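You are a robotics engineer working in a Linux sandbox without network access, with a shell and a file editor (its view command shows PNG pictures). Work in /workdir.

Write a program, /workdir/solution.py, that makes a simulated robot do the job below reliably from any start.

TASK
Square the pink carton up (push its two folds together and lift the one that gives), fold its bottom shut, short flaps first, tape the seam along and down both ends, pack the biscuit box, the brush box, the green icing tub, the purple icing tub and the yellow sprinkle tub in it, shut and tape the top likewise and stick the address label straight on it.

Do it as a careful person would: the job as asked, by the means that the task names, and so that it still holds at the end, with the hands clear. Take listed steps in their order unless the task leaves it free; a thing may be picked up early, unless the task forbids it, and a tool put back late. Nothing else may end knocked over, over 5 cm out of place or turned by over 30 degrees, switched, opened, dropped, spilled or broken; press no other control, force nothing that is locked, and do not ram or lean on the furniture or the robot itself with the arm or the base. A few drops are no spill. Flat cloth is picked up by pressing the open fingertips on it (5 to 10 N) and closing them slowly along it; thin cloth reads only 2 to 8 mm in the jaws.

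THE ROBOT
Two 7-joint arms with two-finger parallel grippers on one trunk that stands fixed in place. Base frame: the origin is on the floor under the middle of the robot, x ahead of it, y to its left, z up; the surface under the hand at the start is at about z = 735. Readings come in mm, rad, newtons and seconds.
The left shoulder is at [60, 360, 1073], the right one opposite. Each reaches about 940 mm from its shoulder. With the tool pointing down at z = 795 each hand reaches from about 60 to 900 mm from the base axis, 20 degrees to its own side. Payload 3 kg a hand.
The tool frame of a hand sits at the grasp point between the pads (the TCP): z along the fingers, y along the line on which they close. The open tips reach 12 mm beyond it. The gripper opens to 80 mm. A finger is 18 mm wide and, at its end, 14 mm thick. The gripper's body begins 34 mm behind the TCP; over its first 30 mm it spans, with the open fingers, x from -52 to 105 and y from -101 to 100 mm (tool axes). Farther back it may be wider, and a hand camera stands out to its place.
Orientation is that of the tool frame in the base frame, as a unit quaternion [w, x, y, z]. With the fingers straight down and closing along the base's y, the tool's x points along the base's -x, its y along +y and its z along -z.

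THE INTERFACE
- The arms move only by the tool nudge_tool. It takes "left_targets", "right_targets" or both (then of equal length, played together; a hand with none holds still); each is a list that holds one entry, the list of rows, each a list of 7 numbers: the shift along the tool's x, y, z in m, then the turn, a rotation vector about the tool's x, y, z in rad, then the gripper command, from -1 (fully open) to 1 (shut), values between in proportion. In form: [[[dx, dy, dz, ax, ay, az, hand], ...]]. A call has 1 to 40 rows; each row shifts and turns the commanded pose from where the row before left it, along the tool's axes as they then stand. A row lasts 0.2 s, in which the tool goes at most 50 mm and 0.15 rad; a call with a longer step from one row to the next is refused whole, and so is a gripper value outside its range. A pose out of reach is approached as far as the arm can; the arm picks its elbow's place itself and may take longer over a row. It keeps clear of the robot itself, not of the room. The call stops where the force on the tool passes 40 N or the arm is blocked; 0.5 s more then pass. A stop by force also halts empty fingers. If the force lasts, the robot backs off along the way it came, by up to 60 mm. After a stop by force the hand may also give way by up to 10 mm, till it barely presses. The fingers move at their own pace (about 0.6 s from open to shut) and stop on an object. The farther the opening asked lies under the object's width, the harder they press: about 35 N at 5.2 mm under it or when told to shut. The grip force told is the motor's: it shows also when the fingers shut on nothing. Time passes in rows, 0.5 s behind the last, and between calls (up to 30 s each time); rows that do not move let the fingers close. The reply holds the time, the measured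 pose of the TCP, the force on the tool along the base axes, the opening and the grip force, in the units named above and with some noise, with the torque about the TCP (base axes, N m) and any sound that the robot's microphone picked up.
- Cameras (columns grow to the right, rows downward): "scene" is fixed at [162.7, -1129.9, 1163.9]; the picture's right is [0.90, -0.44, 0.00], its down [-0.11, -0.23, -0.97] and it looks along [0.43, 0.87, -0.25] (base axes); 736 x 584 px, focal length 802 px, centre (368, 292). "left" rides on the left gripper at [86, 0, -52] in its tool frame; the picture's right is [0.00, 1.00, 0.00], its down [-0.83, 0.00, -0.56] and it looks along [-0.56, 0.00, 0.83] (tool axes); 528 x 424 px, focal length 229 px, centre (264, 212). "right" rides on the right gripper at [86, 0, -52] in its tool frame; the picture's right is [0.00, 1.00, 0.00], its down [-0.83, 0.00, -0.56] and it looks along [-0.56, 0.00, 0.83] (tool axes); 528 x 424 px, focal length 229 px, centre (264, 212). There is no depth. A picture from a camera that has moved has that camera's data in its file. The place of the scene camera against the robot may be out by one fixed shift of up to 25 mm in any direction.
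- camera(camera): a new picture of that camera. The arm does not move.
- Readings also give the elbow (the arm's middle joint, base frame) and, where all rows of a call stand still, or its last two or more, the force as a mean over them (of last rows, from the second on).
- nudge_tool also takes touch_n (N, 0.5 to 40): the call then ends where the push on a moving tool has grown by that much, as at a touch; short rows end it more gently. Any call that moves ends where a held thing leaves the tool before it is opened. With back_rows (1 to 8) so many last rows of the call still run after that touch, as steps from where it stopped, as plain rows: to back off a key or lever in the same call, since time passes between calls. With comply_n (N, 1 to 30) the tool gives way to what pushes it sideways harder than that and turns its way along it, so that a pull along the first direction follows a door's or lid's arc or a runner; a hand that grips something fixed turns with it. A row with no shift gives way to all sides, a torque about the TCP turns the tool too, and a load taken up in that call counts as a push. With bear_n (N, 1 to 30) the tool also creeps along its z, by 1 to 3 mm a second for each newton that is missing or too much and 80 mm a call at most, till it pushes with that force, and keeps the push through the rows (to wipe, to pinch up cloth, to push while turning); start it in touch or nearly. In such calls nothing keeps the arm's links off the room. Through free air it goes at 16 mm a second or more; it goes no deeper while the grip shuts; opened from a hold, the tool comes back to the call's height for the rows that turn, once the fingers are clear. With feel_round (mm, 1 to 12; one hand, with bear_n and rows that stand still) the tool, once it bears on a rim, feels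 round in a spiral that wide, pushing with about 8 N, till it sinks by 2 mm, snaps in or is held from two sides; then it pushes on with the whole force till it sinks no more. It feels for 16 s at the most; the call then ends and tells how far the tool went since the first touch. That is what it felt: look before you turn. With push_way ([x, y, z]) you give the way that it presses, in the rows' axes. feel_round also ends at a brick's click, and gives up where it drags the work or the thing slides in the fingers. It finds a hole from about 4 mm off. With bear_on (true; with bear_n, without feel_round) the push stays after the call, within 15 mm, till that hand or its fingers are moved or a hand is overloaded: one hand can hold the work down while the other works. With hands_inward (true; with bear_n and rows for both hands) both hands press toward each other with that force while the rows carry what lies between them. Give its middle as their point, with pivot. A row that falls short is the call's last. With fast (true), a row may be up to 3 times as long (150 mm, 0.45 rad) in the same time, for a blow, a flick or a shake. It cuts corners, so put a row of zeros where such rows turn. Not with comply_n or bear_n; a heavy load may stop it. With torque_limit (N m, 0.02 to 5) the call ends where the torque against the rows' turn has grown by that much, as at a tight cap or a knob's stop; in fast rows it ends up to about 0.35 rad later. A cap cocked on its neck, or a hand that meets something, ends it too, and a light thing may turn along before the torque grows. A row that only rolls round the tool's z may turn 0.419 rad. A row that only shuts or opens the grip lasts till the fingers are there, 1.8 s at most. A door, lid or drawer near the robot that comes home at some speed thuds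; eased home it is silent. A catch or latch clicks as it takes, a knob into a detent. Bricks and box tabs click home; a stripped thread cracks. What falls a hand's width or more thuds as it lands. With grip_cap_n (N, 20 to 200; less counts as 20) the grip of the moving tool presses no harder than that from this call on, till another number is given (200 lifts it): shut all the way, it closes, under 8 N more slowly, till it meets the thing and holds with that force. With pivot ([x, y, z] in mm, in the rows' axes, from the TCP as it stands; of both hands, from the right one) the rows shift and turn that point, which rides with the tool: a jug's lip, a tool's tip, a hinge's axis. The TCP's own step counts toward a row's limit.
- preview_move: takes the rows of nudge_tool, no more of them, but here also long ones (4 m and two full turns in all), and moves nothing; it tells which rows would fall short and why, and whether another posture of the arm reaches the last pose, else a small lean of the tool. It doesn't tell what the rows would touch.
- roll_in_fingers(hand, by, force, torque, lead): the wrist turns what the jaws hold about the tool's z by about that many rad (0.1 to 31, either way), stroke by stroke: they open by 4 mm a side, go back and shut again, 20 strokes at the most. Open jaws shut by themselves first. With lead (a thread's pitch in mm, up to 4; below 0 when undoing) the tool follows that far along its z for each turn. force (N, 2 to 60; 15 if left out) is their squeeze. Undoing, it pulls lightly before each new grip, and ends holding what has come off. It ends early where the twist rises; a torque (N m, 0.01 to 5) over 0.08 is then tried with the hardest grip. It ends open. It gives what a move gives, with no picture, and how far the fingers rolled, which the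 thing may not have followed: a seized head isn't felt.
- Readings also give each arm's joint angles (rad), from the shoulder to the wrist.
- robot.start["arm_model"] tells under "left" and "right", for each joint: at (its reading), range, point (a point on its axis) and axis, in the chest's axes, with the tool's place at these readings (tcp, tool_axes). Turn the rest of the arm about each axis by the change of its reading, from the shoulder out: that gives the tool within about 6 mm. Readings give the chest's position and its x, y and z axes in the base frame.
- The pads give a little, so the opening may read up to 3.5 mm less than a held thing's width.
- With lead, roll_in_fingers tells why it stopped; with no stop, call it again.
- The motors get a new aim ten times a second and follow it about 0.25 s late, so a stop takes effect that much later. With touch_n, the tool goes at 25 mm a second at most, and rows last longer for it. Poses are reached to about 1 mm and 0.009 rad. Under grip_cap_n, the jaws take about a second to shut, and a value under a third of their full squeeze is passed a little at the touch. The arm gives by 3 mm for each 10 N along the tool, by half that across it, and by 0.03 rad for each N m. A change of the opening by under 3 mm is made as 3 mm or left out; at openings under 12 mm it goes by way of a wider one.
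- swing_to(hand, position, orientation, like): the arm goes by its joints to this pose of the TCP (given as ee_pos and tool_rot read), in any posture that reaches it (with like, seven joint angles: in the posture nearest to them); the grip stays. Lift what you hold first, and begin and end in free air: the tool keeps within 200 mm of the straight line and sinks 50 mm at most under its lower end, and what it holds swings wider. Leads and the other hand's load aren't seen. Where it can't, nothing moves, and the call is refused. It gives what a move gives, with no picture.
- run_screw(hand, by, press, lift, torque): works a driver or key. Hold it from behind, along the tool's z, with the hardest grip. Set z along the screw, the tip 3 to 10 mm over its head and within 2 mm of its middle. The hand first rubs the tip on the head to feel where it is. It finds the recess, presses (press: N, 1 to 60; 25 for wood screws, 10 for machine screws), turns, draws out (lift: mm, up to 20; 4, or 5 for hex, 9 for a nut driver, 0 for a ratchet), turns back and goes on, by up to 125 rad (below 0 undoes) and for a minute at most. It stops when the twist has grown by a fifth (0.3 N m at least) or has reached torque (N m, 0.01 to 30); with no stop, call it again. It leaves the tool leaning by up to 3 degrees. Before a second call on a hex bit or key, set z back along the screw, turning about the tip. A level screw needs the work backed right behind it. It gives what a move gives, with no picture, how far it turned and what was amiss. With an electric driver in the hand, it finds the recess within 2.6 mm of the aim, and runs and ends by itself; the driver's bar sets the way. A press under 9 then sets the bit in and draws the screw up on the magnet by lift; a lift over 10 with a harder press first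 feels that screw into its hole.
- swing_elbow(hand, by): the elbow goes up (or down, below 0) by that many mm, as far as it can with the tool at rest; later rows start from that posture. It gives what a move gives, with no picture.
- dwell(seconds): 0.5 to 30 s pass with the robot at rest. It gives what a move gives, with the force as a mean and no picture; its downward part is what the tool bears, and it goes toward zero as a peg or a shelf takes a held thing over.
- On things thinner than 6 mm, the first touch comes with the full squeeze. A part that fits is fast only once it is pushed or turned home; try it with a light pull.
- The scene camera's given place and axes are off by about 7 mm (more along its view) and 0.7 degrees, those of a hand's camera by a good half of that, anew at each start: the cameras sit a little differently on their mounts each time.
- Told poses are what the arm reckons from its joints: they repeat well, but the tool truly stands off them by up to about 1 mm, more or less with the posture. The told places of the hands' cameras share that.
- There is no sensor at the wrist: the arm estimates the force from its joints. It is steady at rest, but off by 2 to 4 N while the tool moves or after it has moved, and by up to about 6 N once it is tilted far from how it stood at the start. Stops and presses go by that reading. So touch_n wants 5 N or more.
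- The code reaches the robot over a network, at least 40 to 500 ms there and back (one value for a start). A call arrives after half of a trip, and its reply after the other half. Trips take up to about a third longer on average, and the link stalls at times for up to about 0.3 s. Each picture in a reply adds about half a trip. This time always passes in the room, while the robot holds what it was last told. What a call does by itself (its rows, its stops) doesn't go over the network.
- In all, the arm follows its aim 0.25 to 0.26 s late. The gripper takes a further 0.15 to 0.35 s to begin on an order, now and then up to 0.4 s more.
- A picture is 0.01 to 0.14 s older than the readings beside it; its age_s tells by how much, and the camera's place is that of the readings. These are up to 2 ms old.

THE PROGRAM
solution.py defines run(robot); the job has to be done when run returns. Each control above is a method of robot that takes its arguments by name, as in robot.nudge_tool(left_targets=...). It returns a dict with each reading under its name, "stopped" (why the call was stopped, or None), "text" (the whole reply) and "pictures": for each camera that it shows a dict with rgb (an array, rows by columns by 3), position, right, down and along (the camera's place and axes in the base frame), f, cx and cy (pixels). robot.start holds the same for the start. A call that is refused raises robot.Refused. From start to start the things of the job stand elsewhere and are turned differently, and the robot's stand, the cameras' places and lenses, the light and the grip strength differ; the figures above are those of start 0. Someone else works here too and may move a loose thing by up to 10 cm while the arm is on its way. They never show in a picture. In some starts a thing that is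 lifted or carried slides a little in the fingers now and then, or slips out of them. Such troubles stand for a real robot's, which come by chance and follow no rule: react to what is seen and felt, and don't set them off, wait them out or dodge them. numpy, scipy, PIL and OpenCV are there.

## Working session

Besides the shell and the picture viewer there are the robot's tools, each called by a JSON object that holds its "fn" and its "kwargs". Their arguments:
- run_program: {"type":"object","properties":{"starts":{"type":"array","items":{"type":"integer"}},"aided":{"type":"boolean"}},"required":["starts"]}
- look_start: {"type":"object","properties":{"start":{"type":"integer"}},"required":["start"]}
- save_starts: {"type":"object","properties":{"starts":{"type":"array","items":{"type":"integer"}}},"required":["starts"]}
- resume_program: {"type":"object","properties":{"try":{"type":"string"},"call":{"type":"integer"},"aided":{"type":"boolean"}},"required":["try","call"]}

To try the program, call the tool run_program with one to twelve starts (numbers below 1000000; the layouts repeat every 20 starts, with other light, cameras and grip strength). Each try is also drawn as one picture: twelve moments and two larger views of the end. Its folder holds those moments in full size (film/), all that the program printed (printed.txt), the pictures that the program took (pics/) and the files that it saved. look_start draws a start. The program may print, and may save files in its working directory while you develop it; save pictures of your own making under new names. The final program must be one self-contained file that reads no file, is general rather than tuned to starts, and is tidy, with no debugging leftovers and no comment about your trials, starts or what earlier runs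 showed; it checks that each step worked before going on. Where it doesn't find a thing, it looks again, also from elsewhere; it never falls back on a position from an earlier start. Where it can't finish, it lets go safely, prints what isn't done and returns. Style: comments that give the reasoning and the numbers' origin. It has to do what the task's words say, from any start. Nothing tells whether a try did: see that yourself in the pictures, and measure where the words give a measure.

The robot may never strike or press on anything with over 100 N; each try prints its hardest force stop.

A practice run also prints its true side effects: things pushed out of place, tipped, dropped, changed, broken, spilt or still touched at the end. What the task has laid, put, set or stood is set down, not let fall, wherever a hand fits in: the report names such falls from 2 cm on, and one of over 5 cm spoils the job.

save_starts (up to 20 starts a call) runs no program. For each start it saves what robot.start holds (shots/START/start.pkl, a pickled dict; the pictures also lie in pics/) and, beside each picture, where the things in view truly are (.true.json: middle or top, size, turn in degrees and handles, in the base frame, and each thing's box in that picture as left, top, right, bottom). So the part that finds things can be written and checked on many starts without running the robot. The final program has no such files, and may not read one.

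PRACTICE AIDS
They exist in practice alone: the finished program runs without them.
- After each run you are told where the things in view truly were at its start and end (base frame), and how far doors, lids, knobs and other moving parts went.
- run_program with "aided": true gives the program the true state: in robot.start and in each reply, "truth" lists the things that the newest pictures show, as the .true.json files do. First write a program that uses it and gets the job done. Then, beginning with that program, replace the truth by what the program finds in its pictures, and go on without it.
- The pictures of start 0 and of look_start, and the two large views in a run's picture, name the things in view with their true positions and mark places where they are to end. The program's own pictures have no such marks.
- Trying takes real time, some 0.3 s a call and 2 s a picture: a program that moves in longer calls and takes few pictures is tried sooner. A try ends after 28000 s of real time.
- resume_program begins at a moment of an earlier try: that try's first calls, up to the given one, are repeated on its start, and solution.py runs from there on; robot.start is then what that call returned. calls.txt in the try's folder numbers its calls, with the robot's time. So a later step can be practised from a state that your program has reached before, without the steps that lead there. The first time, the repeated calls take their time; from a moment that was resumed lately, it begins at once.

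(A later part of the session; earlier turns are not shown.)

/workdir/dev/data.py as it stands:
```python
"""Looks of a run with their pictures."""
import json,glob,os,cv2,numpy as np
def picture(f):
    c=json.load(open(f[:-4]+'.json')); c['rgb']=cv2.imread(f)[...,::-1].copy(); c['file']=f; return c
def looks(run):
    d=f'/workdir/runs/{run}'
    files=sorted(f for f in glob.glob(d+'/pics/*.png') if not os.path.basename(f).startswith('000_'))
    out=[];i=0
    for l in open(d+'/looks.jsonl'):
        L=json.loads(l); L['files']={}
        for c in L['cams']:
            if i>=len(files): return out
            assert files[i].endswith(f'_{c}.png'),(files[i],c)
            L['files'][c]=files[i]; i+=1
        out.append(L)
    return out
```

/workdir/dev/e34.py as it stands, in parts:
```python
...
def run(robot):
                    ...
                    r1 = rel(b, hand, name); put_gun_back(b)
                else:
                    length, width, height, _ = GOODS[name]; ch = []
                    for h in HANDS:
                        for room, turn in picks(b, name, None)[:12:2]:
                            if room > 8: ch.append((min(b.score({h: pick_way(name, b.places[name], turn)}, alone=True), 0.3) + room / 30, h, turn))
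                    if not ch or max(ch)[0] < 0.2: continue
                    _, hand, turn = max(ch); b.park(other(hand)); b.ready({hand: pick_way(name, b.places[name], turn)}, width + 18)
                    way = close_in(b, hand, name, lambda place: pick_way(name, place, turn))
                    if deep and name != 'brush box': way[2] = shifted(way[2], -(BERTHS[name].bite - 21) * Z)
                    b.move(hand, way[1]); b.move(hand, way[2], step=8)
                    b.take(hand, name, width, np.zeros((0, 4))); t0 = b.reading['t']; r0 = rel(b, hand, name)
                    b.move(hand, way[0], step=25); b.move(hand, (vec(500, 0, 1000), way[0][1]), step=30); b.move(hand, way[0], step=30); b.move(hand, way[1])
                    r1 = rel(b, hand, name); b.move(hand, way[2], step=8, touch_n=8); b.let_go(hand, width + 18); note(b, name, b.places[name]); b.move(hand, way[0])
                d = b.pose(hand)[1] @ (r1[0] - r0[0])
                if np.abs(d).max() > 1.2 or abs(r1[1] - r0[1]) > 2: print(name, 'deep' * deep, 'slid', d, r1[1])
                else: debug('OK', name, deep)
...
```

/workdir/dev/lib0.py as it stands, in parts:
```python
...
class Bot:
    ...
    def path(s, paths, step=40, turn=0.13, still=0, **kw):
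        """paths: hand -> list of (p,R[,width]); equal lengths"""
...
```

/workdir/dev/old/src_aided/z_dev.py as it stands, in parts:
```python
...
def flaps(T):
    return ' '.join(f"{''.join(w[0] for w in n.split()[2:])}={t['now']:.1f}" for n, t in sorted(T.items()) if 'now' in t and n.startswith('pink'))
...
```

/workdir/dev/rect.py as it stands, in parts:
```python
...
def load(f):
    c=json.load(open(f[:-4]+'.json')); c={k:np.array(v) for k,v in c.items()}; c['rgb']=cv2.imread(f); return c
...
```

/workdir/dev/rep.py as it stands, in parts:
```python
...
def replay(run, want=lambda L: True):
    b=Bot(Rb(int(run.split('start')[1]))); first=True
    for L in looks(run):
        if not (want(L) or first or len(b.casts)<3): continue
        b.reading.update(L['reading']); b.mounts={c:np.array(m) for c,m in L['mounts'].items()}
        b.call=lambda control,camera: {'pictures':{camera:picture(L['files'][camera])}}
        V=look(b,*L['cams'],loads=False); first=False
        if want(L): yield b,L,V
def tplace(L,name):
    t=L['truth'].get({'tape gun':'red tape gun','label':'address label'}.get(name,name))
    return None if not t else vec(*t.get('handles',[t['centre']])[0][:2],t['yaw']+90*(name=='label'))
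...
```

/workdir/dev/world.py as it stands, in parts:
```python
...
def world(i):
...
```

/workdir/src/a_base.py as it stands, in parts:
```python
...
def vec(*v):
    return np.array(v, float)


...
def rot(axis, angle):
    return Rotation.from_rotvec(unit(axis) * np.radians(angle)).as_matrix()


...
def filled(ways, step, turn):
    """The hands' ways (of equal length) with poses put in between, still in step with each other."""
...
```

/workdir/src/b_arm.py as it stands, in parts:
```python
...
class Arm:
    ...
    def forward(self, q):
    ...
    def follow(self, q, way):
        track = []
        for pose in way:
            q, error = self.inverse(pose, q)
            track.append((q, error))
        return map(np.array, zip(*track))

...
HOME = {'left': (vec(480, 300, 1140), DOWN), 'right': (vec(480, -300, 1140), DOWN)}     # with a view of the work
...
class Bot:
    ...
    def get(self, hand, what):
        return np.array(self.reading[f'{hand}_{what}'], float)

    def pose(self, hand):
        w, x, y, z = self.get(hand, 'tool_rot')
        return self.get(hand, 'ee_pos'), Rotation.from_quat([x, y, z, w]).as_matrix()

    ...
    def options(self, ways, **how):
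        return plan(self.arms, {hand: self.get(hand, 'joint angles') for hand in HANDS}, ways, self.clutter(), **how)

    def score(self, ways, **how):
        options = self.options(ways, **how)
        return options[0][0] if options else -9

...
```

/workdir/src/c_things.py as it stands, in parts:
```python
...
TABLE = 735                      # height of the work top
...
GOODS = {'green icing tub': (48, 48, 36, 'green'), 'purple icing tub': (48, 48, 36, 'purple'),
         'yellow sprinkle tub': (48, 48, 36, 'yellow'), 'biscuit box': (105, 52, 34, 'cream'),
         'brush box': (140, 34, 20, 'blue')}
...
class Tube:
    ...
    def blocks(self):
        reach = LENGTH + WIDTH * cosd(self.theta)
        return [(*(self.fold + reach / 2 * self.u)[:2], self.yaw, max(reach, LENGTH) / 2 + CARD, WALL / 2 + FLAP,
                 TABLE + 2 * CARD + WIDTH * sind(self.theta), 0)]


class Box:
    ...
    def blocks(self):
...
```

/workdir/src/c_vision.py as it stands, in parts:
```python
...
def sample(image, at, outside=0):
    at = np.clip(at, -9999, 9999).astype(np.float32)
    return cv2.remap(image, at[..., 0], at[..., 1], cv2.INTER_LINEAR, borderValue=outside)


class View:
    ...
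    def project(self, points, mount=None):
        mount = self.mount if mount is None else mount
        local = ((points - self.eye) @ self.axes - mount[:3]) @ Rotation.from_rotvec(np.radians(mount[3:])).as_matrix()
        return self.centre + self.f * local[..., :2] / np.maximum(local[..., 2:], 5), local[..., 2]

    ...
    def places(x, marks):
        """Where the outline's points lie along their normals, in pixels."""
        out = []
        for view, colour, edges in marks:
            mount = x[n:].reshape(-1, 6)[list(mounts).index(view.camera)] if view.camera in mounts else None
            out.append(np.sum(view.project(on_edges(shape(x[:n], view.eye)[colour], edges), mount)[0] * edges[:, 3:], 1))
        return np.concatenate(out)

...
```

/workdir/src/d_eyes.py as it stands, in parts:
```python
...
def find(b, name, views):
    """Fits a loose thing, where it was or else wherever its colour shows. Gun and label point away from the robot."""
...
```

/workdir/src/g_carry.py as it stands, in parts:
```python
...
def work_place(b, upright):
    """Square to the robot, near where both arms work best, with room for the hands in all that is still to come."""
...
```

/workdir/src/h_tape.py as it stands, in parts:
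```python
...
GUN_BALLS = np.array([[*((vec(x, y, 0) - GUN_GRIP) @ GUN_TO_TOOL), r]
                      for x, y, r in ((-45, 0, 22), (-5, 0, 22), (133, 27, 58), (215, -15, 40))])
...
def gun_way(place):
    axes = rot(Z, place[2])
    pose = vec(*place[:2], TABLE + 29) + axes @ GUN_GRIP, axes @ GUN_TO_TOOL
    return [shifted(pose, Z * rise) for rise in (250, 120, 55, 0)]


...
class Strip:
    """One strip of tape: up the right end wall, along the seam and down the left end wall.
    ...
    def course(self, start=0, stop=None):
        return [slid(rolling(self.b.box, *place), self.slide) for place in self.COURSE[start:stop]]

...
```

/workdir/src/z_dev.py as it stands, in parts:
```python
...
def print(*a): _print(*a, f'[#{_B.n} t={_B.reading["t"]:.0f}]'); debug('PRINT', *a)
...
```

View /workdir/v/a.png

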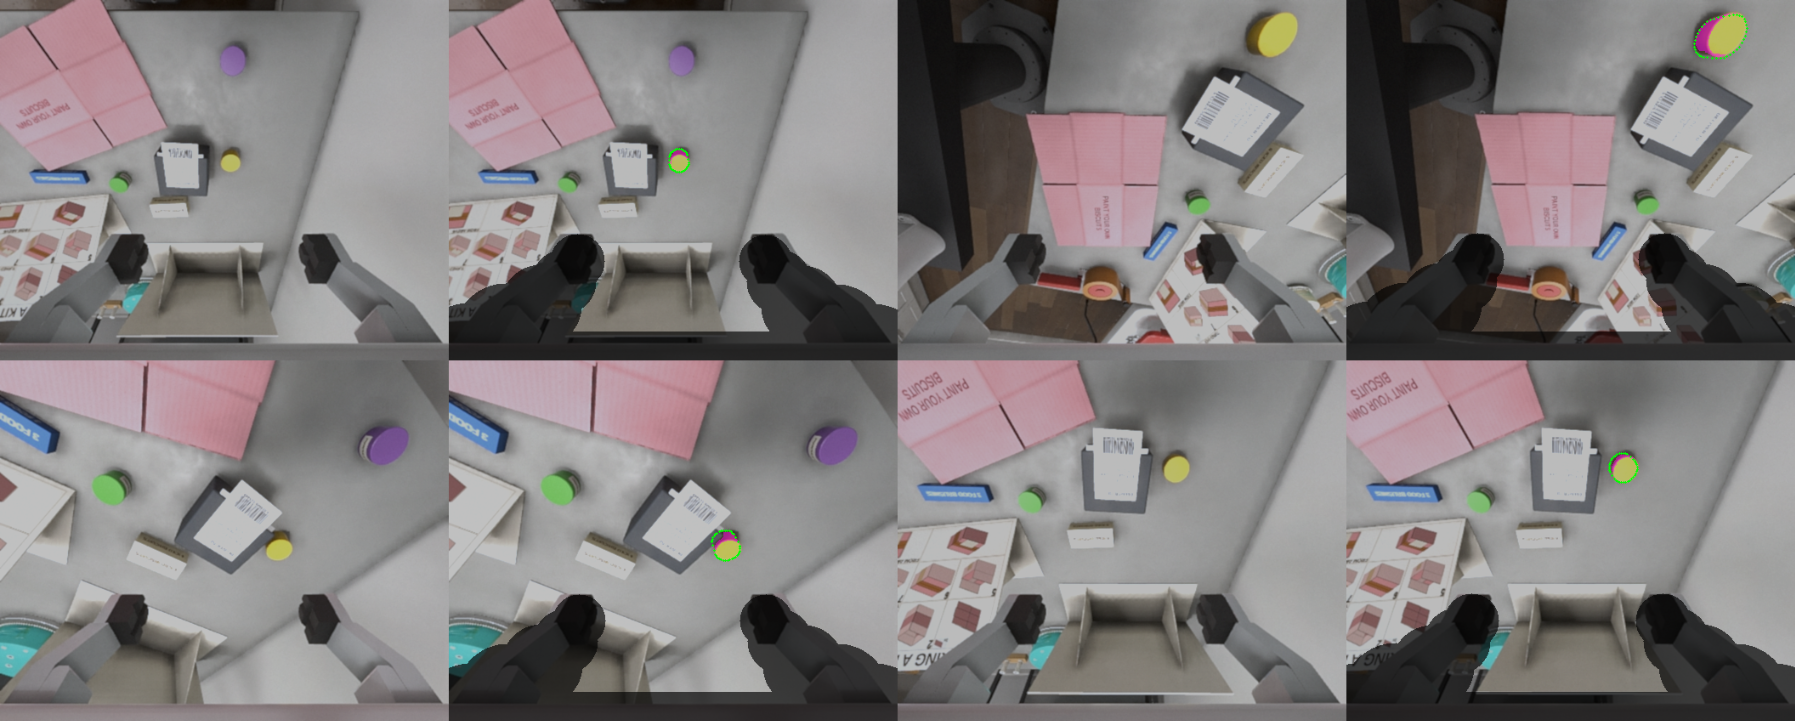

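```bash
cd /workdir; cat > dev/hs.py <<'E'
exec(open('/workdir/dev/rep.py').read())
import os
from collections import defaultdict
for run in sorted(os.path.basename(d) for p in sys.argv[1:] for d in glob.glob(f'/workdir/runs/{p}*')):
    S=defaultdict(list)
    for b,L,V in replay(run,lambda L:L['n']<14 or L['kind']=='close_in'):
        for v in V:
            if v.camera=='scene': continue
            for name in GOODS:
                p=tplace(L,name)
                if p is None: continue
                l,w,h,c=GOODS[name]
                pts=vec(*p[:2],TABLE+h)+np.array([[i*l*0.27,j*w*0.27,0] for i in(-1,0,1) for j in (-1,1)])@rot(Z,p[2]).T
                at,d=v.project(pts[None])
                if sample(v.clear,at).min()>0.99 and d.min()>30: S[c].append(np.median(sample(v.hsv,at)[0],0))
    print(run[4:],*(f"{c[:3]} h{np.min(a,0)[0]:.0f}-{np.max(a,0)[0]:.0f} s{np.min(a,0)[1]:.2f}-{np.max(a,0)[1]:.2f}|" for c,a in sorted(S.items())))
E
time python3 dev/hs.py 074 075 076
```

```text
start1 blu h216-218 s0.51-0.68| cre h42-352 s0.00-0.35| gre h107-109 s0.40-0.56| pur h273-273 s0.36-0.49| yel h47-48 s0.47-0.83|
start11 blu h216-217 s0.49-0.61| cre h45-54 s0.10-0.13| gre h106-110 s0.38-0.51| pur h270-273 s0.24-0.44| yel h47-47 s0.62-0.62|
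start15 blu h215-217 s0.50-0.67| cre h40-59 s0.07-0.23| gre h109-350 s0.26-0.53| pur h272-278 s0.38-0.46| yel h40-217 s0.02-0.80|
start18 blu h216-218 s0.42-0.66| cre h42-62 s0.06-0.23| gre h108-350 s0.26-0.54| pur h272-274 s0.38-0.47| yel h42-48 s0.19-0.79|
start19 blu h216-218 s0.30-0.66| cre h42-137 s0.00-0.18| gre h108-110 s0.42-0.53| pur h272-274 s0.25-0.47| yel h47-51 s0.32-0.77|
start2 blu h213-218 s0.38-0.66| cre h40-59 s0.06-0.20| gre h109-349 s0.25-0.55| pur h271-278 s0.27-0.46| yel h47-57 s0.16-0.78|
start3 blu h215-217 s0.44-0.66| cre h40-59 s0.01-0.20| gre h109-216 s0.26-0.54| pur h272-277 s0.27-0.46| yel h43-55 s0.16-0.80|
start5 blu h215-218 s0.27-0.66| cre h37-65 s0.00-0.21| gre h106-348 s0.22-0.58| pur h160-278 s0.25-0.46| yel h41-199 s0.26-0.81|
start6 blu h216-350 s0.25-0.68| cre h36-202 s0.03-0.21| gre h108-227 s0.26-0.57| pur h203-275 s0.27-0.47| yel h45-48 s0.44-0.80|
start9 blu h216-218 s0.37-0.66| cre h41-288 s0.00-0.24| gre h107-349 s0.26-0.57| pur h273-278 s0.28-0.46| yel h46-60 s0.16-0.83|
start100 blu h215-217 s0.23-0.67| cre h42-348 s0.12-0.26| gre h108-349 s0.25-0.56| pur h158-277 s0.29-0.46| yel h46-193 s0.24-0.80|
start104 blu h212-217 s0.21-0.68| cre h46-298 s0.00-0.14| gre h107-348 s0.14-0.56| pur h270-275 s0.27-0.43| yel h47-59 s0.52-0.80|
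start107 blu h215-217 s0.46-0.61| cre h48-160 s0.00-0.11| gre h108-109 s0.40-0.51| pur h273-274 s0.35-0.44| yel h47-52 s0.42-0.78|
start108 blu h215-218 s0.40-0.62| cre h42-60 s0.05-0.14| gre h109-228 s0.25-0.55| pur h272-274 s0.36-0.48| yel h46-47 s0.55-0.79|
start110 blu h215-217 s0.44-0.57| cre h47-123 s0.03-0.15| gre h106-109 s0.41-0.51| pur h271-274 s0.26-0.44| yel h49-52 s0.49-0.73|
start111 blu h216-217 s0.42-0.59| cre h58-66 s0.03-0.08| gre h105-108 s0.41-0.50| pur h269-274 s0.21-0.44| yel h47-47 s0.58-0.58|
start112 blu h213-217 s0.33-0.60| cre h57-300 s0.00-0.07| gre h109-112 s0.31-0.50| pur h271-274 s0.23-0.45| yel h49-60 s0.35-0.69|
start113 blu h216-220 s0.21-0.60| cre h42-60 s0.06-0.12| gre h108-110 s0.28-0.48| pur h270-274 s0.30-0.39| yel h47-47 s0.65-0.75|
start114 blu h210-261 s0.32-0.56| cre h20-350 s0.00-0.30| gre h108-110 s0.34-0.56| pur h272-277 s0.39-0.45| yel h47-58 s0.50-0.80|
start115 blu h215-216 s0.39-0.55| cre h107-180 s0.00-0.00| gre h108-108 s0.44-0.52| pur h272-274 s0.34-0.43| yel h60-211 s0.01-0.54|
start116 blu h216-219 s0.19-0.67| cre h40-60 s0.10-0.18| gre h108-348 s0.28-0.57| pur h269-274 s0.22-0.47| yel h45-48 s0.45-0.77|
start117 blu h217-218 s0.44-0.58| cre h42-66 s0.07-0.19| gre h106-110 s0.36-0.58| pur h273-275 s0.29-0.48| yel h46-49 s0.35-0.84|
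start101 blu h216-217 s0.46-0.59| cre h42-158 s0.00-0.18| gre h107-109 s0.40-0.54| pur h271-273 s0.25-0.47| yel h47-48 s0.71-0.81|
start102 blu h210-219 s0.19-0.60| cre h42-70 s0.00-0.17| gre h108-111 s0.30-0.54| pur h264-274 s0.24-0.47| yel h47-50 s0.68-0.78|
start103 blu h210-216 s0.40-0.67| cre h41-300 s0.00-0.18| gre h108-112 s0.32-0.56| pur h271-274 s0.26-0.46| yel h47-60 s0.20-0.82|
start105 blu h216-218 s0.36-0.60| cre h41-180 s0.00-0.19| gre h107-110 s0.38-0.57| pur h272-274 s0.26-0.47| yel h48-48 s0.52-0.83|
start106 blu h212-217 s0.46-0.66| cre h43-195 s0.00-0.18| gre h108-111 s0.23-0.55| pur h271-274 s0.25-0.46| yel h47-53 s0.75-0.82|
start108 blu h215-218 s0.40-0.69| cre h43-60 s0.05-0.14| gre h109-111 s0.25-0.56| pur h269-274 s0.30-0.47| yel h46-49 s0.55-0.80|
start109 blu h216-219 s0.25-0.67| cre h41-44 s0.11-0.20| gre h107-110 s0.37-0.57| pur h272-275 s0.43-0.47| yel h46-48 s0.45-0.84|
start110 blu h214-218 s0.43-0.58| cre h42-180 s0.02-0.18| gre h105-112 s0.31-0.56| pur h271-275 s0.26-0.47| yel h48-52 s0.49-0.86|
start116 blu h215-218 s0.23-0.67| cre h39-60 s0.08-0.19| gre h109-111 s0.37-0.55| pur h269-274 s0.22-0.47| yel h47-48 s0.72-0.79|
start117 blu h217-218 s0.44-0.67| cre h42-66 s0.07-0.18| gre h106-110 s0.36-0.57| pur h272-274 s0.29-0.48| yel h47-49 s0.35-0.86|
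real	0m14.102s
user	0m12.404s
sys	0m0.814s
```

```bash
cd /workdir; sed -n '392,445p' runs/075_start117/log.txt | cut -c1-150; sed -n '280,300p' runs/075_start117/log.txt | cut -c1-150;  sed -n '268,312p' runs/075_start108/log.txt | cut -c1-150
```

```text
   ready score 0.1
#419 885s ready<fetch L[ 573 -120 1000] F[-1 -1  0] w70.2
#420 891s ready<fetch L[ 807   83 1006] F[-2 -2  0] w70.2
#421 892s close_in<fetch L[ 807   83 1008] F[-1 -2  0] w70.2
   #422 find biscuit box [807.  82.  79.] 1.00/46 err [-0.   2.2 -0. ] 
#423 895s close_in<fetch L[807  82 813] F[-2 -1  0] w70.2
   #424 find biscuit box [807.  81.  79.] 0.86/89 err [0.1 0.9 0. ] 
#425 897s fetch<pack L[808  80 813] F[-1  0  1] w70.2
#426 900s fetch<pack L[807  81 768] F[-2  0 -1] w70.2
#427 902s jaws<take L[808  81 768] F[-2  0 -1] w50.9
#428 905s fetch<pack L[807  81 967] F[ 0 -2 -2] w0.0
   >> heard: thud
   >> stopped in row 9 (left hand): the held thing left the tool; the commanded pose is now the measured one
PRINT While packing the biscuit box: stopped in row 9 (left hand): the held thing left the tool; the commanded pose is now the measured one.
#429 907s withdraw< L[ 806   82 1038] F[-2 -1  0] w0.0
   >> left hand out of reach, approached as far as the arm can: row 6 (row 6: the arm is stretched; short by 15.0 mm and 0.0 rad)
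#430 910s jaws<let_go L[ 806   82 1038] F[-2 -1  0] w70.3
PRINT While packing the biscuit box: the biscuit box has slipped out of the hand.
#431 914s ready<rest L[ 479  300 1140] F[-1  0 -1] w70.3
#432 916s ready<rest R[ 480 -300 1140] F[ 1 -1  2] w80.0
   #435 carton [ 573. -138.   88.    2.  -73.  -75.  -70.  -73.] 0.88/404 err [ 0.1  1.5 -0.1  0.2] true [-72. -72. -70. -71.] 
   #435 find biscuit box None 0.56/40 0.28/12 0.23/17 0.58/41
   #435 find brush box [802. -70.  78.] 0.56/43 0.56/43 0.55/42 0.53/41 err [-0.4 -0.2  0.2] 
   #435 find tape gun [ 590. -387.    7.] 0.78/192 err [ 0.   1.8 -0.8] 
   #435 find label [747. 241.  18.] 0.74/61 0.74/61 0.47/24 0.28/20 err [-1.3  2.3 -0.3] 
#436 922s ready<survey L[ 553   53 1110] F[-1  0  0] w70.3
#437 925s ready<survey R[ 552 -328 1110] F[-1  1  0] w80.0
   #439 find biscuit box [808.  85.  77.] 0.70/90 0.70/90 0.32/37 0.20/17 err [ 0.5  2.7 -0.2] 
#440 929s ready<rest R[ 580 -420 1200] F[-1 -1  1] w80.0
   ready score 0.07
#441 934s ready<fetch L[ 808   85 1007] F[-1 -1  1] w70.3
#442 936s close_in<fetch L[ 808   85 1008] F[ 0 -1  0] w70.3
   #443 find biscuit box [808.  84.  77.] 1.00/46 err [-0.1  2.3  0.3] 
#444 939s close_in<fetch L[807  84 812] F[-2  0  0] w70.3
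   #445 find biscuit box [808.  83.  77.] 0.87/90 err [-0.2  1.4  0.4] 
#446 940s fetch<pack L[807  84 813] F[-1  1  0] w70.3
#447 943s fetch<pack L[807  84 767] F[ 0  1 -1] w70.3
#448 946s jaws<take L[807  84 767] F[ 0  1 -2] w50.9
#449 948s fetch<pack L[807  84 919] F[-2 -2  1] w0.0
   >> heard: thud
   >> stopped in row 7 (left hand): the held thing left the tool; the commanded pose is now the measured one
PRINT While packing the biscuit box: stopped in row 7 (left hand): the held thing left the tool; the commanded pose is now the measured one.
#450 950s withdraw< L[ 806   84 1029] F[-2  0 -1] w0.0
   >> left hand out of reach, approached as far as the arm can: row 8 (row 8: the arm is stretched; short by 8.0 mm and 0.0 rad)
#451 953s jaws<let_go L[ 806   84 1030] F[-2  0 -1] w69.8
PRINT While packing the biscuit box: the biscuit box has slipped out of the hand.
PRINT Not done: packing the biscuit box, packing the brush box, folding the top shut, taping the top, sticking the label on.
#452 958s ready<rest L[ 479  300 1140] F[-2 -1  0] w69.8
#453 959s ready<rest R[ 480 -299 1140] F[-2 -2  4] w80.0
#308 673s close_in<fetch L[619 228 817] F[-2  0  0] w65.8
   #309 find purple icing tub [618. 228.   1.] 0.68/30 0.68/30 err [-0.6  0.6 -0. ] 
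#310 674s fetch<pack L[619 228 817] F[-1  0 -1] w65.8
#311 677s fetch<pack L[618 228 772] F[ 0 -2  0] w65.8
#312 680s jaws<take L[618 228 772] F[ 0 -2  0] w46.4
#313 683s fetch<pack L[ 618  227 1013] F[-1 -3 -2] w46.4
#314 686s ready<stow L[ 623  134 1004] F[-1 -3 -1] w0.0
   >> heard: thud
   >> stopped (left hand): the held thing left the tool; the commanded pose is now the measured one
PRINT While packing the purple icing tub: stopped (left hand): the held thing left the tool; the commanded pose is now the measured one.
#315 688s withdraw< L[ 622  136 1067] F[-1 -1  0] w0.0
#316 691s jaws<let_go L[ 622  136 1067] F[-1 -1  0] w66.5
PRINT While packing the purple icing tub: the purple icing tub has slipped out of the hand.
#317 695s ready<rest L[ 480  300 1140] F[-1 -2  1] w66.5
#318 697s ready<rest R[ 480 -300 1140] F[ 0 -2  1] w55.9
   #321 carton [574. -65.  88.   2. -73. -76. -71. -73.] 0.88/411 err [0.8 1.1 0.1 0.4] true [-72. -72. -70. -71.] 
   #321 find purple icing tub None 0.00/0 0.35/38
   #321 find yellow sprinkle tub [539. 241.   1.] 0.51/44 0.51/44 0.51/44 0.51/44 err [ 2.6  0.1 -0. ] 
   #321 find biscuit box None 0.54/39 0.25/18 0.25/9 0.46/17
   #321 find brush box [801. -73.  77.] 0.45/35 0.47/36 0.47/36 0.41/31 err [-0.9 -3.1 -0.9] 
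   #321 find tape gun [ 590. -387.    7.] 0.83/202 err [-0.2  1.7 -0.8] 
   #278 find purple icing tub [635. 215.  -1.] 0.64/28 0.61/27 err [-0.3 -0.3 -0. ] 
#279 610s fetch<pack L[635 213 817] F[ 3  1 -2] w66.0
#280 613s fetch<pack L[634 214 772] F[ 1  0 -1] w66.0
#281 615s jaws<take L[634 214 772] F[ 1  0 -1] w47.1
#282 616s fetch<pack L[634 214 872] F[ 2  0 -2] w33.8
   >> stopped in row 5 (left hand): the held thing left the tool; the commanded pose is now the measured one
PRINT While packing the purple icing tub: stopped in row 5 (left hand): the held thing left the tool; the commanded pose is now the measured one.
#283 620s withdraw< L[ 635  215 1066] F[ 2  0 -2] w0.0
#284 623s jaws<let_go L[ 635  215 1066] F[ 2  0 -2] w65.3
PRINT While packing the purple icing tub: the purple icing tub has slipped out of the hand.
#285 628s ready<rest L[ 480  300 1140] F[ 1 -1 -1] w65.3
#286 630s ready<rest R[ 480 -300 1140] F[ 0 -2  0] w56.7
   #289 carton [442. -31.  91.   1. -74. -75. -72. -74.] 0.89/338 err [-0.2  0.3  0.6 -0.5] true [-73. -72. -70. -73.] 
   #289 find purple icing tub [635. 227.  -1.] 0.63/68 0.62/67 0.63/68 err [ 1.3  1.5 -0. ] 
   #289 find yellow sprinkle tub [438. 227.   0.] 0.51/38 0.51/38 err [-0.6  1.2  0. ] 
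   #289 find biscuit box [812.  83. -67.] 0.91/75 err [-0.7  1.6  0.2] 
   #289 find brush box [712.  24.  84.] 0.99/85 err [ 0.5 -0.4  0.1] 
   #289 find tape gun [ 473. -431.    9.] 0.84/246 err [ 0.9 -2.  -0.2] 
   #289 find label [727. 233.  -7.] 0.89/71 err [0.9 0.3 1.2] 
#290 635s ready<rest R[ 580 -420 1200] F[ 1 -1  0] w56.7
#291 641s ready<fetch L[ 635  228 1012] F[1 0 0] w65.3
#292 642s close_in<fetch L[ 635  227 1012] F[2 0 0] w65.3
   #293 find purple icing tub [633. 225.  -0.] 0.97/37 err [-0.5 -0.6 -0. ] 
#294 645s close_in<fetch L[634 224 817] F[0 0 0] w65.3
   #295 find purple icing tub [633. 226.   0.] 0.64/28 0.64/28 err [-0.5  0.3 -0. ] 
#296 646s fetch<pack L[634 224 816] F[2 0 0] w65.3
#297 649s fetch<pack L[634 225 772] F[1 0 0] w65.3
#298 652s jaws<take L[634 225 772] F[1 0 0] w47.3
#299 654s fetch<pack L[ 633  226 1012] F[ 2  1 -2] w47.3
#300 657s ready<stow L[ 613  181 1005] F[ 1  1 -1] w0.0
   >> heard: thud
   >> stopped (left hand): the held thing left the tool; the commanded pose is now the measured one
PRINT While packing the purple icing tub: stopped (left hand): the held thing left the tool; the commanded pose is now the measured one.
#301 659s withdraw< L[ 614  183 1066] F[ 2  2 -3] w0.0
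#302 662s jaws<let_go L[ 614  183 1066] F[ 2  2 -3] w65.3
PRINT While packing the purple icing tub: the purple icing tub has slipped out of the hand.
PRINT Not done: packing the purple icing tub, packing the yellow sprinkle tub, packing the biscuit box, packing the brush box, folding the top shut, t
#303 666s ready<rest L[ 480  300 1140] F[ 2  0 -2] w65.3
#304 668s ready<rest R[ 480 -300 1140] F[ 2 -1  0] w56.7
```

```bash
cd /workdir; python3 - <<'E'
import json,glob,numpy as np
np.set_printoptions(precision=1,suppress=True,linewidth=200)
for r in sorted(glob.glob('runs/074_*')+glob.glob('runs/075_*')):
    out=[];prev=None
    for l in open(r+'/looks.jsonl'):
        L=json.loads(l)
        if L['step']=='taping the bottom':
            if L['kind']=='close_in': prev=L
            if L['kind']=='see_carton' and prev: print(r[5:],np.array(prev['reading']['right_joint angles']),np.array(L['reading']['right_joint angles']),np.round(L['reading']['right_ee_pos'])); prev=None; break
import pickle
s=pickle.load(open('shots/0/start.pkl','rb')); print(s['arm_model']['right']['range'])
E
```

```text
074_start1 [ 0.   0.2  0.2  2.8  0.1 -0.2 -0.2] [ 0.6 -0.8 -0.3  2.7 -1.8  0.4 -1.4] [ 472. -243. 1225.]
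074_start11 [-0.2  0.4  0.1  2.4  0.4  0.  -0.5] [ 0.2 -0.4 -0.   2.3 -2.3  0.1 -0.9] [ 584. -243. 1225.]
074_start15 [-0.3  0.3  0.2  2.7  0.3 -0.1 -0.4] [ 0.1 -0.9  0.1  2.8 -1.6  0.1 -1.5] [ 442. -227. 1225.]
074_start18 [-0.2  0.3  0.2  2.7  0.4 -0.1 -0.5] [ 0.7 -1.  -0.4  2.8 -1.8  0.5 -1.6] [ 447. -272. 1225.]
074_start19 [ 0.   0.3  0.2  2.6  0.4 -0.1 -0.5] [ 0.1 -0.9  0.1  2.7 -1.6  0.1 -1.4] [ 450. -212. 1225.]
074_start2 [ 0.   0.3  0.1  2.7  0.2 -0.1 -0.2] [ 0.1 -0.8  0.2  2.7 -1.6  0.1 -1.3] [ 459. -194. 1225.]
074_start3 [-0.1  0.4  0.1  2.5  0.4 -0.  -0.5] [ 0.5 -0.7 -0.2  2.6 -1.9  0.3 -1.3] [ 498. -215. 1225.]
074_start5 [ 0.   0.3  0.   2.6  0.1 -0.1 -0.1] [ 0.5 -0.7 -0.3  2.6 -2.   0.3 -1.3] [ 517. -250. 1225.]
074_start6 [ 1.4 -0.7 -1.9  2.7 -1.7  0.4  0.8] [ 0.2 -0.9 -0.2  2.8 -1.8  0.1 -1.5] [ 447. -284. 1225.]
074_start9 [ 1.4 -0.7 -2.   2.7 -1.7  0.4  0.8] [ 0.3 -0.9 -0.3  2.8 -1.8  0.2 -1.6] [ 448. -296. 1225.]
075_start100 [-0.1  0.4  0.1  2.4  0.4  0.  -0.5] [-0.  -0.6  0.2  2.5 -2.   0.1 -1. ] [ 516. -213. 1225.]
075_start104 [-0.3  0.3  0.4  2.7  0.4 -0.1 -0.6] [ 0.1 -0.9  0.2  2.7 -1.6  0.1 -1.4] [ 446. -192. 1225.]
075_start107 [-0.4  0.3  0.3  2.7  0.3 -0.1 -0.5] [ 0.2 -0.7 -0.   2.6 -1.9  0.1 -1.2] [ 483. -248. 1225.]
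075_start108 [-0.3  0.3  0.3  2.6  0.7 -0.  -0.9] [ 0.5 -0.7 -0.2  2.6 -1.9  0.3 -1.3] [ 496. -234. 1225.]
075_start111 [-0.1  0.4  0.1  2.4  0.4  0.  -0.6] [ 0.2 -0.4 -0.   2.4 -2.1  0.2 -1. ] [ 569. -244. 1225.]
075_start112 [-0.3  0.3  0.3  2.6  0.6 -0.  -0.8] [ 0.5 -0.7 -0.3  2.6 -1.9  0.3 -1.3] [ 518. -236. 1225.]
075_start113 [ 1.8 -0.5 -2.3  2.6 -1.6  0.2  0.9] [ 0.6 -0.8 -0.3  2.7 -1.8  0.4 -1.4] [ 472. -204. 1225.]
075_start114 [ 0.7  0.2 -0.6  2.7  1.8  0.1 -1.8] [ 0.2 -0.9 -0.2  2.8 -1.7  0.1 -1.5] [ 444. -276. 1225.]
075_start116 [ 1.7 -0.5 -2.1  2.7 -1.8  0.2  1.1] [ 0.6 -1.  -0.4  2.8 -1.8  0.4 -1.6] [ 445. -247. 1225.]
075_start117 [-0.1  0.5  0.1  2.3  0.2  0.1 -0.4] [ 0.  -0.4  0.1  2.4 -2.1  0.1 -1. ] [ 572. -213. 1225.]
[[-2.86234, 2.86234], [-1.72788, 1.72788], [-2.86234, 2.86234], [0.10472, 3.03687], [-2.86234, 2.86234], [-0.57596, 3.12414], [-3.64774, 2.07694]]
```

```bash
cd /workdir; cat > dev/w12.py <<'E'
exec(open('/workdir/dev/world.py').read())
for i in (0,2,6,9,11,13,14,16):
    b=world(i); b.box=work_place(b,False); b.box.flaps.update(far=40,near=40); b.blocks['carton']=b.box.blocks()
    arm=b.arms['right']; gw=gun_way(b.places['tape gun']); S=Strip(b)
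    o=b.options({'right':gw},alone=True); q0=o[0][1]['right']; del b.blocks['tape gun']; arm.load=GUN_BALLS
    b.reading['right_joint angles']=q0
    o2=b.options({'right':S.course()},alone=True); q1=o2[0][1]['right']
    tr=np.linspace(q0,q1,7); p,R,_,_=arm.forward(tr); com=p+R@GUN_BALLS[2,:3]
    trk,_=arm.follow(q1[None],filled({'right':S.course()},40,0.15)['right'])
    print(i,b.box.rim[:2],'q0',q0,round(o[0][0],2),'q1',q1,round(o2[0][0],2),'q5+q7 range',(trk[:,0,4]+trk[:,0,6]).min().round(1),(trk[:,0,4]+trk[:,0,6]).max().round(1))
    print('   tcp',*p.round().astype(int)); print('   com',*com.round().astype(int))
E
python3 dev/w12.py
```

```text
0 [510. -15.] q0 [ 0.  -0.1 -0.1  2.4  0.1  0.5 -0.2] 0.49 q1 [-0.1 -0.6  0.3  2.5 -1.9  0.1 -1. ] 0.36 q5+q7 range -4.3 -2.6
   tcp [ 599 -404 1014] [ 608 -387 1069] [ 609 -358 1123] [ 599 -320 1170] [ 577 -279 1205] [ 546 -241 1223] [ 510 -215 1225]
   com [ 675 -373 1014] [ 667 -329 1064] [ 644 -286 1102] [ 611 -252 1125] [ 574 -232 1137] [ 539 -229 1142] [ 510 -242 1147]
2 [450.   5.] q0 [ 0.1 -0.3  0.   2.6  0.1  0.5 -0.1] 0.32 q1 [ 0.1 -0.8  0.2  2.7 -1.5  0.2 -1.4] 0.21 q5+q7 range -4.3 -2.5
   tcp [ 519 -309 1014] [ 524 -298 1057] [ 523 -281 1101] [ 514 -260 1142] [ 499 -237 1177] [ 477 -214 1205] [ 450 -195 1225]
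   com [ 591 -269 1014] [ 574 -232 1052] [ 546 -205 1079] [ 515 -191 1096] [ 486 -192 1109] [ 465 -204 1124] [ 450 -222 1147]
6 [440. -85.] q0 [ 0.8 -1.  -1.1  2.8 -1.   1.   0.4] 0.22 q1 [ 0.  -0.9 -0.1  2.8 -1.7  0.  -1.5] 0.07 q5+q7 range -3.9 -2.7
   tcp [ 440 -415 1014] [ 463 -426 1081] [ 471 -422 1144] [ 469 -402 1196] [ 462 -368 1229] [ 452 -327 1239] [ 440 -285 1225]
   com [ 511 -373 1014] [ 517 -365 1084] [ 506 -348 1133] [ 486 -331 1158] [ 467 -319 1163] [ 451 -313 1158] [ 440 -312 1147]
9 [440. -85.] q0 [ 0.9 -1.  -1.1  2.7 -1.   0.9  0.4] 0.26 q1 [ 0.  -0.9 -0.1  2.8 -1.7  0.  -1.5] 0.07 q5+q7 range -3.9 -2.7
   tcp [ 454 -422 1014] [ 474 -431 1082] [ 480 -425 1147] [ 476 -403 1199] [ 466 -368 1232] [ 453 -326 1241] [ 440 -285 1225]
   com [ 526 -382 1014] [ 529 -370 1086] [ 515 -351 1136] [ 492 -332 1161] [ 470 -318 1166] [ 452 -313 1159] [ 440 -312 1147]
11 [570. -45.] q0 [-0.  -0.1 -0.1  2.4  0.1  0.5 -0.3] 0.51 q1 [ 0.2 -0.4 -0.1  2.4 -2.1  0.2 -1. ] 0.36 q5+q7 range -4.1 -2.8
   tcp [ 602 -408 1014] [ 615 -394 1059] [ 624 -370 1104] [ 624 -337 1147] [ 614 -302 1182] [ 595 -269 1208] [ 570 -245 1225]
   com [ 676 -373 1014] [ 671 -334 1050] [ 654 -298 1077] [ 632 -273 1097] [ 607 -260 1112] [ 586 -261 1127] [ 570 -272 1147]
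13 [460.  -5.] q0 [ 0.9 -0.8 -1.1  2.7 -1.   0.8  0.4] 0.34 q1 [ 0.  -0.8  0.2  2.7 -1.6  0.1 -1.4] 0.24 q5+q7 range -4.3 -2.6
   tcp [ 488 -409 1014] [ 506 -404 1090] [ 510 -384 1160] [ 502 -350 1214] [ 489 -304 1246] [ 474 -253 1249] [ 460 -205 1225]
   com [ 562 -373 1014] [ 563 -344 1095] [ 544 -310 1151] [ 518 -278 1178] [ 492 -253 1181] [ 473 -238 1168] [ 460 -232 1147]
14 [440. -75.] q0 [ 0.8 -1.1 -1.   2.8 -1.1  1.   0.4] 0.15 q1 [ 0.  -0.9 -0.   2.8 -1.7  0.  -1.5] 0.08 q5+q7 range -4.0 -2.7
   tcp [ 419 -409 1014] [ 445 -423 1079] [ 457 -420 1142] [ 459 -400 1194] [ 456 -364 1227] [ 449 -320 1238] [ 440 -275 1225]
   com [ 491 -369 1014] [ 501 -363 1082] [ 493 -347 1130] [ 478 -329 1155] [ 461 -315 1161] [ 448 -307 1157] [ 440 -302 1147]Traceback (most recent call last):
  File "/workdir/dev/w12.py", line 4, in <module>
    arm=b.arms['right']; gw=gun_way(b.places['tape gun']); S=Strip(b)
                                    ~~~~~~~~^^^^^^^^^^^^
KeyError: 'tape gun'
```

```bash
cd /workdir; cat > dev/w12.py <<'E'
exec(open('/workdir/dev/world.py').read())
for i in range(20):
    b=world(i)
    if 'tape gun' not in b.places: continue
    b.box=work_place(b,False); b.box.flaps.update(far=40,near=40); b.blocks['carton']=b.box.blocks()
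    arm=b.arms['right']; gw=gun_way(b.places['tape gun']); S=Strip(b)
    o=b.options({'right':gw},alone=True); q0=o[0][1]['right']; del b.blocks['tape gun']; arm.load=GUN_BALLS
    b.reading['right_joint angles']=q0
    o2=b.options({'right':S.course()},alone=True); q1=o2[0][1]['right']
    tr=np.linspace(q0,q1,12); p,R,_,_=arm.forward(tr); way=list(zip(p,R))
    s=b.score({'right':way+S.course()},stay=('right',),alone=True)
    trk,_=arm.follow(q0[None],filled({'right':way},40,0.15)['right'])
    # a fixed via instead
    def via(g): 
        a,c=gw[0],S.course()[0]
        return [a,((a[0]+c[0])/2,rot(Y,-20)@rot(Z,80)@a[1]@np.eye(3)),c]
    full=gw[::-1]+via(0)[1:]+S.course()
    o3=b.options({'right':gw+full},alone=True)
    print(i,b.box.rim[:2],'pick',round(o[0][0],2),'swing',round(o2[0][0],2),q1,'rows',round(s,2),trk[-1,0],'whole',round(o3[0][0],2),o3[0][1]['right'])
E
python3 dev/w12.py
```

```text
0 [510. -15.] pick 0.49 swing 0.36 [-0.1 -0.6  0.3  2.5 -1.9  0.1 -1. ] rows 0.35 [-0.1 -0.6  0.2  2.5 -1.9  0.1 -1.1] whole 0.28 [ 0.3 -0.1 -0.3  2.4  0.   0.5 -0.2]
1 [460. -45.] pick 0.23 swing 0.19 [-0.3 -0.8  0.3  2.6 -2.1 -0.1 -0.8] rows -2.06 [-0.5 -1.   0.4  2.8 -1.4 -0.4 -1.5] whole 0.18 [ 0.1 -0.4  0.1  2.7  0.1  0.5 -0.1]
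2 [450.   5.] pick 0.32 swing 0.21 [ 0.1 -0.8  0.2  2.7 -1.5  0.2 -1.4] rows 0.03 [-0.  -0.9  0.3  2.7 -1.4  0.1 -1.4] whole 0.06 [ 0.1 -0.3  0.   2.6  0.1  0.5 -0.1]
3 [490. -15.] pick 0.44 swing 0.31 [-0.3 -0.8  0.4  2.5 -2.  -0.1 -0.8] rows 0.31 [-0.3 -0.8  0.4  2.5 -2.  -0.1 -0.9] whole 0.3 [ 0.1 -0.1 -0.2  2.5  0.   0.5 -0.2]
4 [440.   5.] pick 0.29 swing 0.12 [ 0.3 -0.9  0.1  2.8 -1.5  0.3 -1.5] rows -2.0 [-0.2 -1.   0.4  2.9 -1.  -0.1 -1.8] whole 0.07 [ 0.  -0.3 -0.1  2.7  0.1  0.5 -0.3]
5 [510. -45.] pick 0.39 swing 0.33 [-0.2 -0.7  0.3  2.5 -2.2 -0.  -0.8] rows 0.33 [-0.2 -0.7  0.3  2.5 -2.3 -0.  -0.7] whole 0.32 [ 0.1 -0.2 -0.1  2.5 -0.   0.5 -0. ]
6 [440. -85.] pick 0.22 swing 0.07 [ 0.  -0.9 -0.1  2.8 -1.7  0.  -1.5] rows -0.66 [ 0.8 -1.2 -0.5  2.9 -1.8  0.7 -1.7] whole 0.04 [ 0.1 -0.6 -0.3  2.9 -0.1  0.6 -0.3]
7 [480. -45.] pick 0.25 swing 0.25 [-0.2 -0.8  0.3  2.6 -2.2 -0.1 -0.8] rows -2.01 [-0.6 -0.9  0.5  2.8 -1.2 -0.4 -1.6] whole 0.22 [ 0.1 -0.4 -0.2  2.7 -0.1  0.5 -0.1]
8 [490. -35.] pick 0.36 swing 0.28 [-0.2 -0.7  0.3  2.5 -2.1 -0.1 -0.8] rows -1.91 [-0.7 -0.9  0.6  2.7 -1.2 -0.4 -1.5] whole 0.21 [ 0.2 -0.3 -0.4  2.6 -0.   0.5 -0.3]
9 [440. -85.] pick 0.26 swing 0.07 [ 0.  -0.9 -0.1  2.8 -1.7  0.  -1.5] rows -0.64 [ 0.8 -1.2 -0.5  2.9 -1.8  0.7 -1.7] whole 0.07 [-0.  -0.5 -0.2  2.8  0.   0.5 -0.4]
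11 [570. -45.] pick 0.51 swing 0.36 [ 0.2 -0.4 -0.1  2.4 -2.1  0.2 -1. ] rows 0.35 [-0.1 -0.4  0.2  2.4 -2.2  0.1 -0.9] whole 0.36 [ 0.2 -0.1 -0.3  2.4  0.1  0.5 -0.3]
13 [460.  -5.] pick 0.34 swing 0.24 [ 0.  -0.8  0.2  2.7 -1.6  0.1 -1.4] rows -0.54 [ 0.9 -0.9 -0.4  2.7 -1.8  0.7 -1.5] whole 0.21 [ 0.1 -0.4 -0.3  2.7 -0.   0.5 -0.2]
14 [440. -75.] pick 0.15 swing 0.08 [ 0.  -0.9 -0.   2.8 -1.7  0.  -1.5] rows -0.69 [ 0.9 -1.2 -0.5  2.9 -1.8  0.7 -1.7] whole -0.19 [-0.  -0.7 -0.2  2.9 -0.   0.6 -0.3]
15 [440. -25.] pick 0.31 swing 0.15 [ 0.1 -0.9  0.1  2.8 -1.5  0.1 -1.5] rows -2.05 [-0.2 -1.   0.3  2.9 -1.2 -0.1 -1.7] whole 0.14 [-0.  -0.3 -0.1  2.7  0.   0.5 -0.2]
17 [570. -15.] pick 0.58 swing 0.31 [ 0.1 -0.4  0.1  2.4 -2.   0.2 -1.1] rows 0.3 [ 0.  -0.4  0.1  2.4 -2.   0.2 -1. ] whole 0.31 [ 0.5  0.1 -0.5  2.3  0.2  0.5 -0.3]
18 [440. -75.] pick 0.34 swing 0.08 [-0.1 -0.9  0.   2.8 -1.7 -0.  -1.5] rows -1.96 [-0.2 -1.   0.2  2.9 -1.2 -0.2 -1.9] whole 0.06 [ 0.1 -0.3 -0.1  2.6  0.   0.5 -0.2]
19 [440. -15.] pick 0.35 swing 0.15 [ 0.3 -0.9  0.   2.8 -1.6  0.3 -1.5] rows -1.97 [-0.1 -1.   0.3  2.8 -1.3 -0.  -1.6] whole 0.16 [ 0.2 -0.3 -0.   2.6  0.1  0.5 -0.2]
```

```bash
cd /workdir; cp -r src /tmp/src_0530; cat > dev/ev.py <<'E'
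"""find() on recorded looks: close looks and the looks from HOME."""
exec(open('/workdir/dev/rep.py').read())
import os
from collections import defaultdict
R=defaultdict(list); _fit=fit; last=[]
def fit(*a,**k):
    r=_fit(*a,**k); last.append(r[1]); return r
part_=int(sys.argv[1])
for run in sorted(os.path.basename(d) for p in ('074','075','076') for d in glob.glob(f'/workdir/runs/{p}*'))[part_::2]:
    for b,L,V in replay(run,lambda L:L['kind']=='close_in' or (L['kind']=='survey' and L['n']>30 and len(L['cams'])==3) or (L['kind']=='survey' and 13<L['n']<22)):
        for name in (*GOODS,'tape gun','label'):
            p=tplace(L,name)
            if p is None: continue
            t=L['truth'][{'tape gun':'red tape gun','label':'address label'}.get(name,name)]
            if t['tilt']>3 or (name in GOODS and t['centre'][2]>754): continue
            b.places={}
            if L['kind']=='close_in':
                pos=b.pose(V[0].camera)[0]
                if np.hypot(*(pos[:2]-p[:2]))>(25 if name in GOODS else 75 if name=='tape gun' else 130) or (name=='label')!=(L['step'].startswith('stick')): continue
                b.places[name]=p+vec(3,-3,2); kind='near' if pos[2]<900 else 'high'
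            else: kind='survey'
            last.clear(); ok=find(b,name,V); e=np.hypot(*(b.places[name]-p)[:2]) if ok else np.nan
            R[name,kind].append((ok,e,max(last or [0])))
            if (not ok and kind!='survey') or e>8: print(run,L['n'],name,kind,ok,round(e,1),np.round(last,2))
for k,a in sorted(R.items()):
    a=np.array(a,float); print(k,len(a),'found',int(a[:,0].sum()),'err',np.nanpercentile(a[:,1],(50,90,100)),'share',np.percentile(a[a[:,0]>0,2],(0,10,50))*100)
E
(python3 dev/ev.py 0 > /tmp/e0.txt &  python3 dev/ev.py 1 > /tmp/e1.txt; wait); cat /tmp/e0.txt; grep -v "^(" /tmp/e1.txt
```

```text
076_start103 81 biscuit box near False nan [0.5 0.5 0.2 0. ]
076_start103 193 biscuit box near False nan [0.5 0.5 0.2 0.1]
076_start116 77 biscuit box near False nan [0.5 0.5 0.2 0.2]
('biscuit box', 'high') 17 found 17 err [2.5 3.5 3.6] share [ 84.1  84.1 100. ]
('biscuit box', 'near') 16 found 13 err [1.4 3.  3.3] share [70.1 75.1 80.9]
('biscuit box', 'survey') 10 found 9 err [1.7 2.7 3.9] share [63.  63.3 66.7]
('brush box', 'high') 20 found 20 err [1.4 2.4 3.6] share [ 94.5 100.  100. ]
('brush box', 'near') 17 found 17 err [1.4 2.4 3.3] share [ 86.1  88.  100. ]
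('brush box', 'survey') 11 found 10 err [2.  2.8 3.7] share [54.6 64.8 82. ]
('green icing tub', 'high') 20 found 20 err [1.5 2.1 2.6] share [ 81.6  97.1 100. ]
('green icing tub', 'near') 19 found 19 err [1.2 1.9 3. ] share [59.5 65.8 77.3]
('green icing tub', 'survey') 5 found 4 err [0.8 2.2 2.7] share [59.7 64.2 75.2]
('label', 'high') 8 found 8 err [1.4 2.6 3.3] share [100. 100. 100.]
('label', 'near') 8 found 8 err [1.3 2.6 3.7] share [100. 100. 100.]
('label', 'survey') 13 found 6 err [1.3 2.7 3.5] share [78.9 83.2 88. ]
('purple icing tub', 'high') 20 found 20 err [1.2 2.6 4.1] share [ 86.8  89.2 100. ]
('purple icing tub', 'near') 20 found 20 err [1.5 2.8 3.8] share [58.1 63.2 77.9]
('purple icing tub', 'survey') 6 found 5 err [2.6 2.8 2.9] share [48.6 51.2 56.2]
('tape gun', 'near') 60 found 60 err [2.  3.2 4.7] share [68.2 73.4 80.8]
('tape gun', 'survey') 11 found 11 err [2.  3.1 4.4] share [76.6 79.  87.8]
('yellow sprinkle tub', 'high') 18 found 18 err [1.7 3.4 3.9] share [60.5 73.2 93.4]
('yellow sprinkle tub', 'near') 18 found 18 err [1.6 2.7 3.7] share [59.1 67.  92. ]
('yellow sprinkle tub', 'survey') 9 found 7 err [2.8 3.2 3.6] share [50.  50.8 74.1]
```

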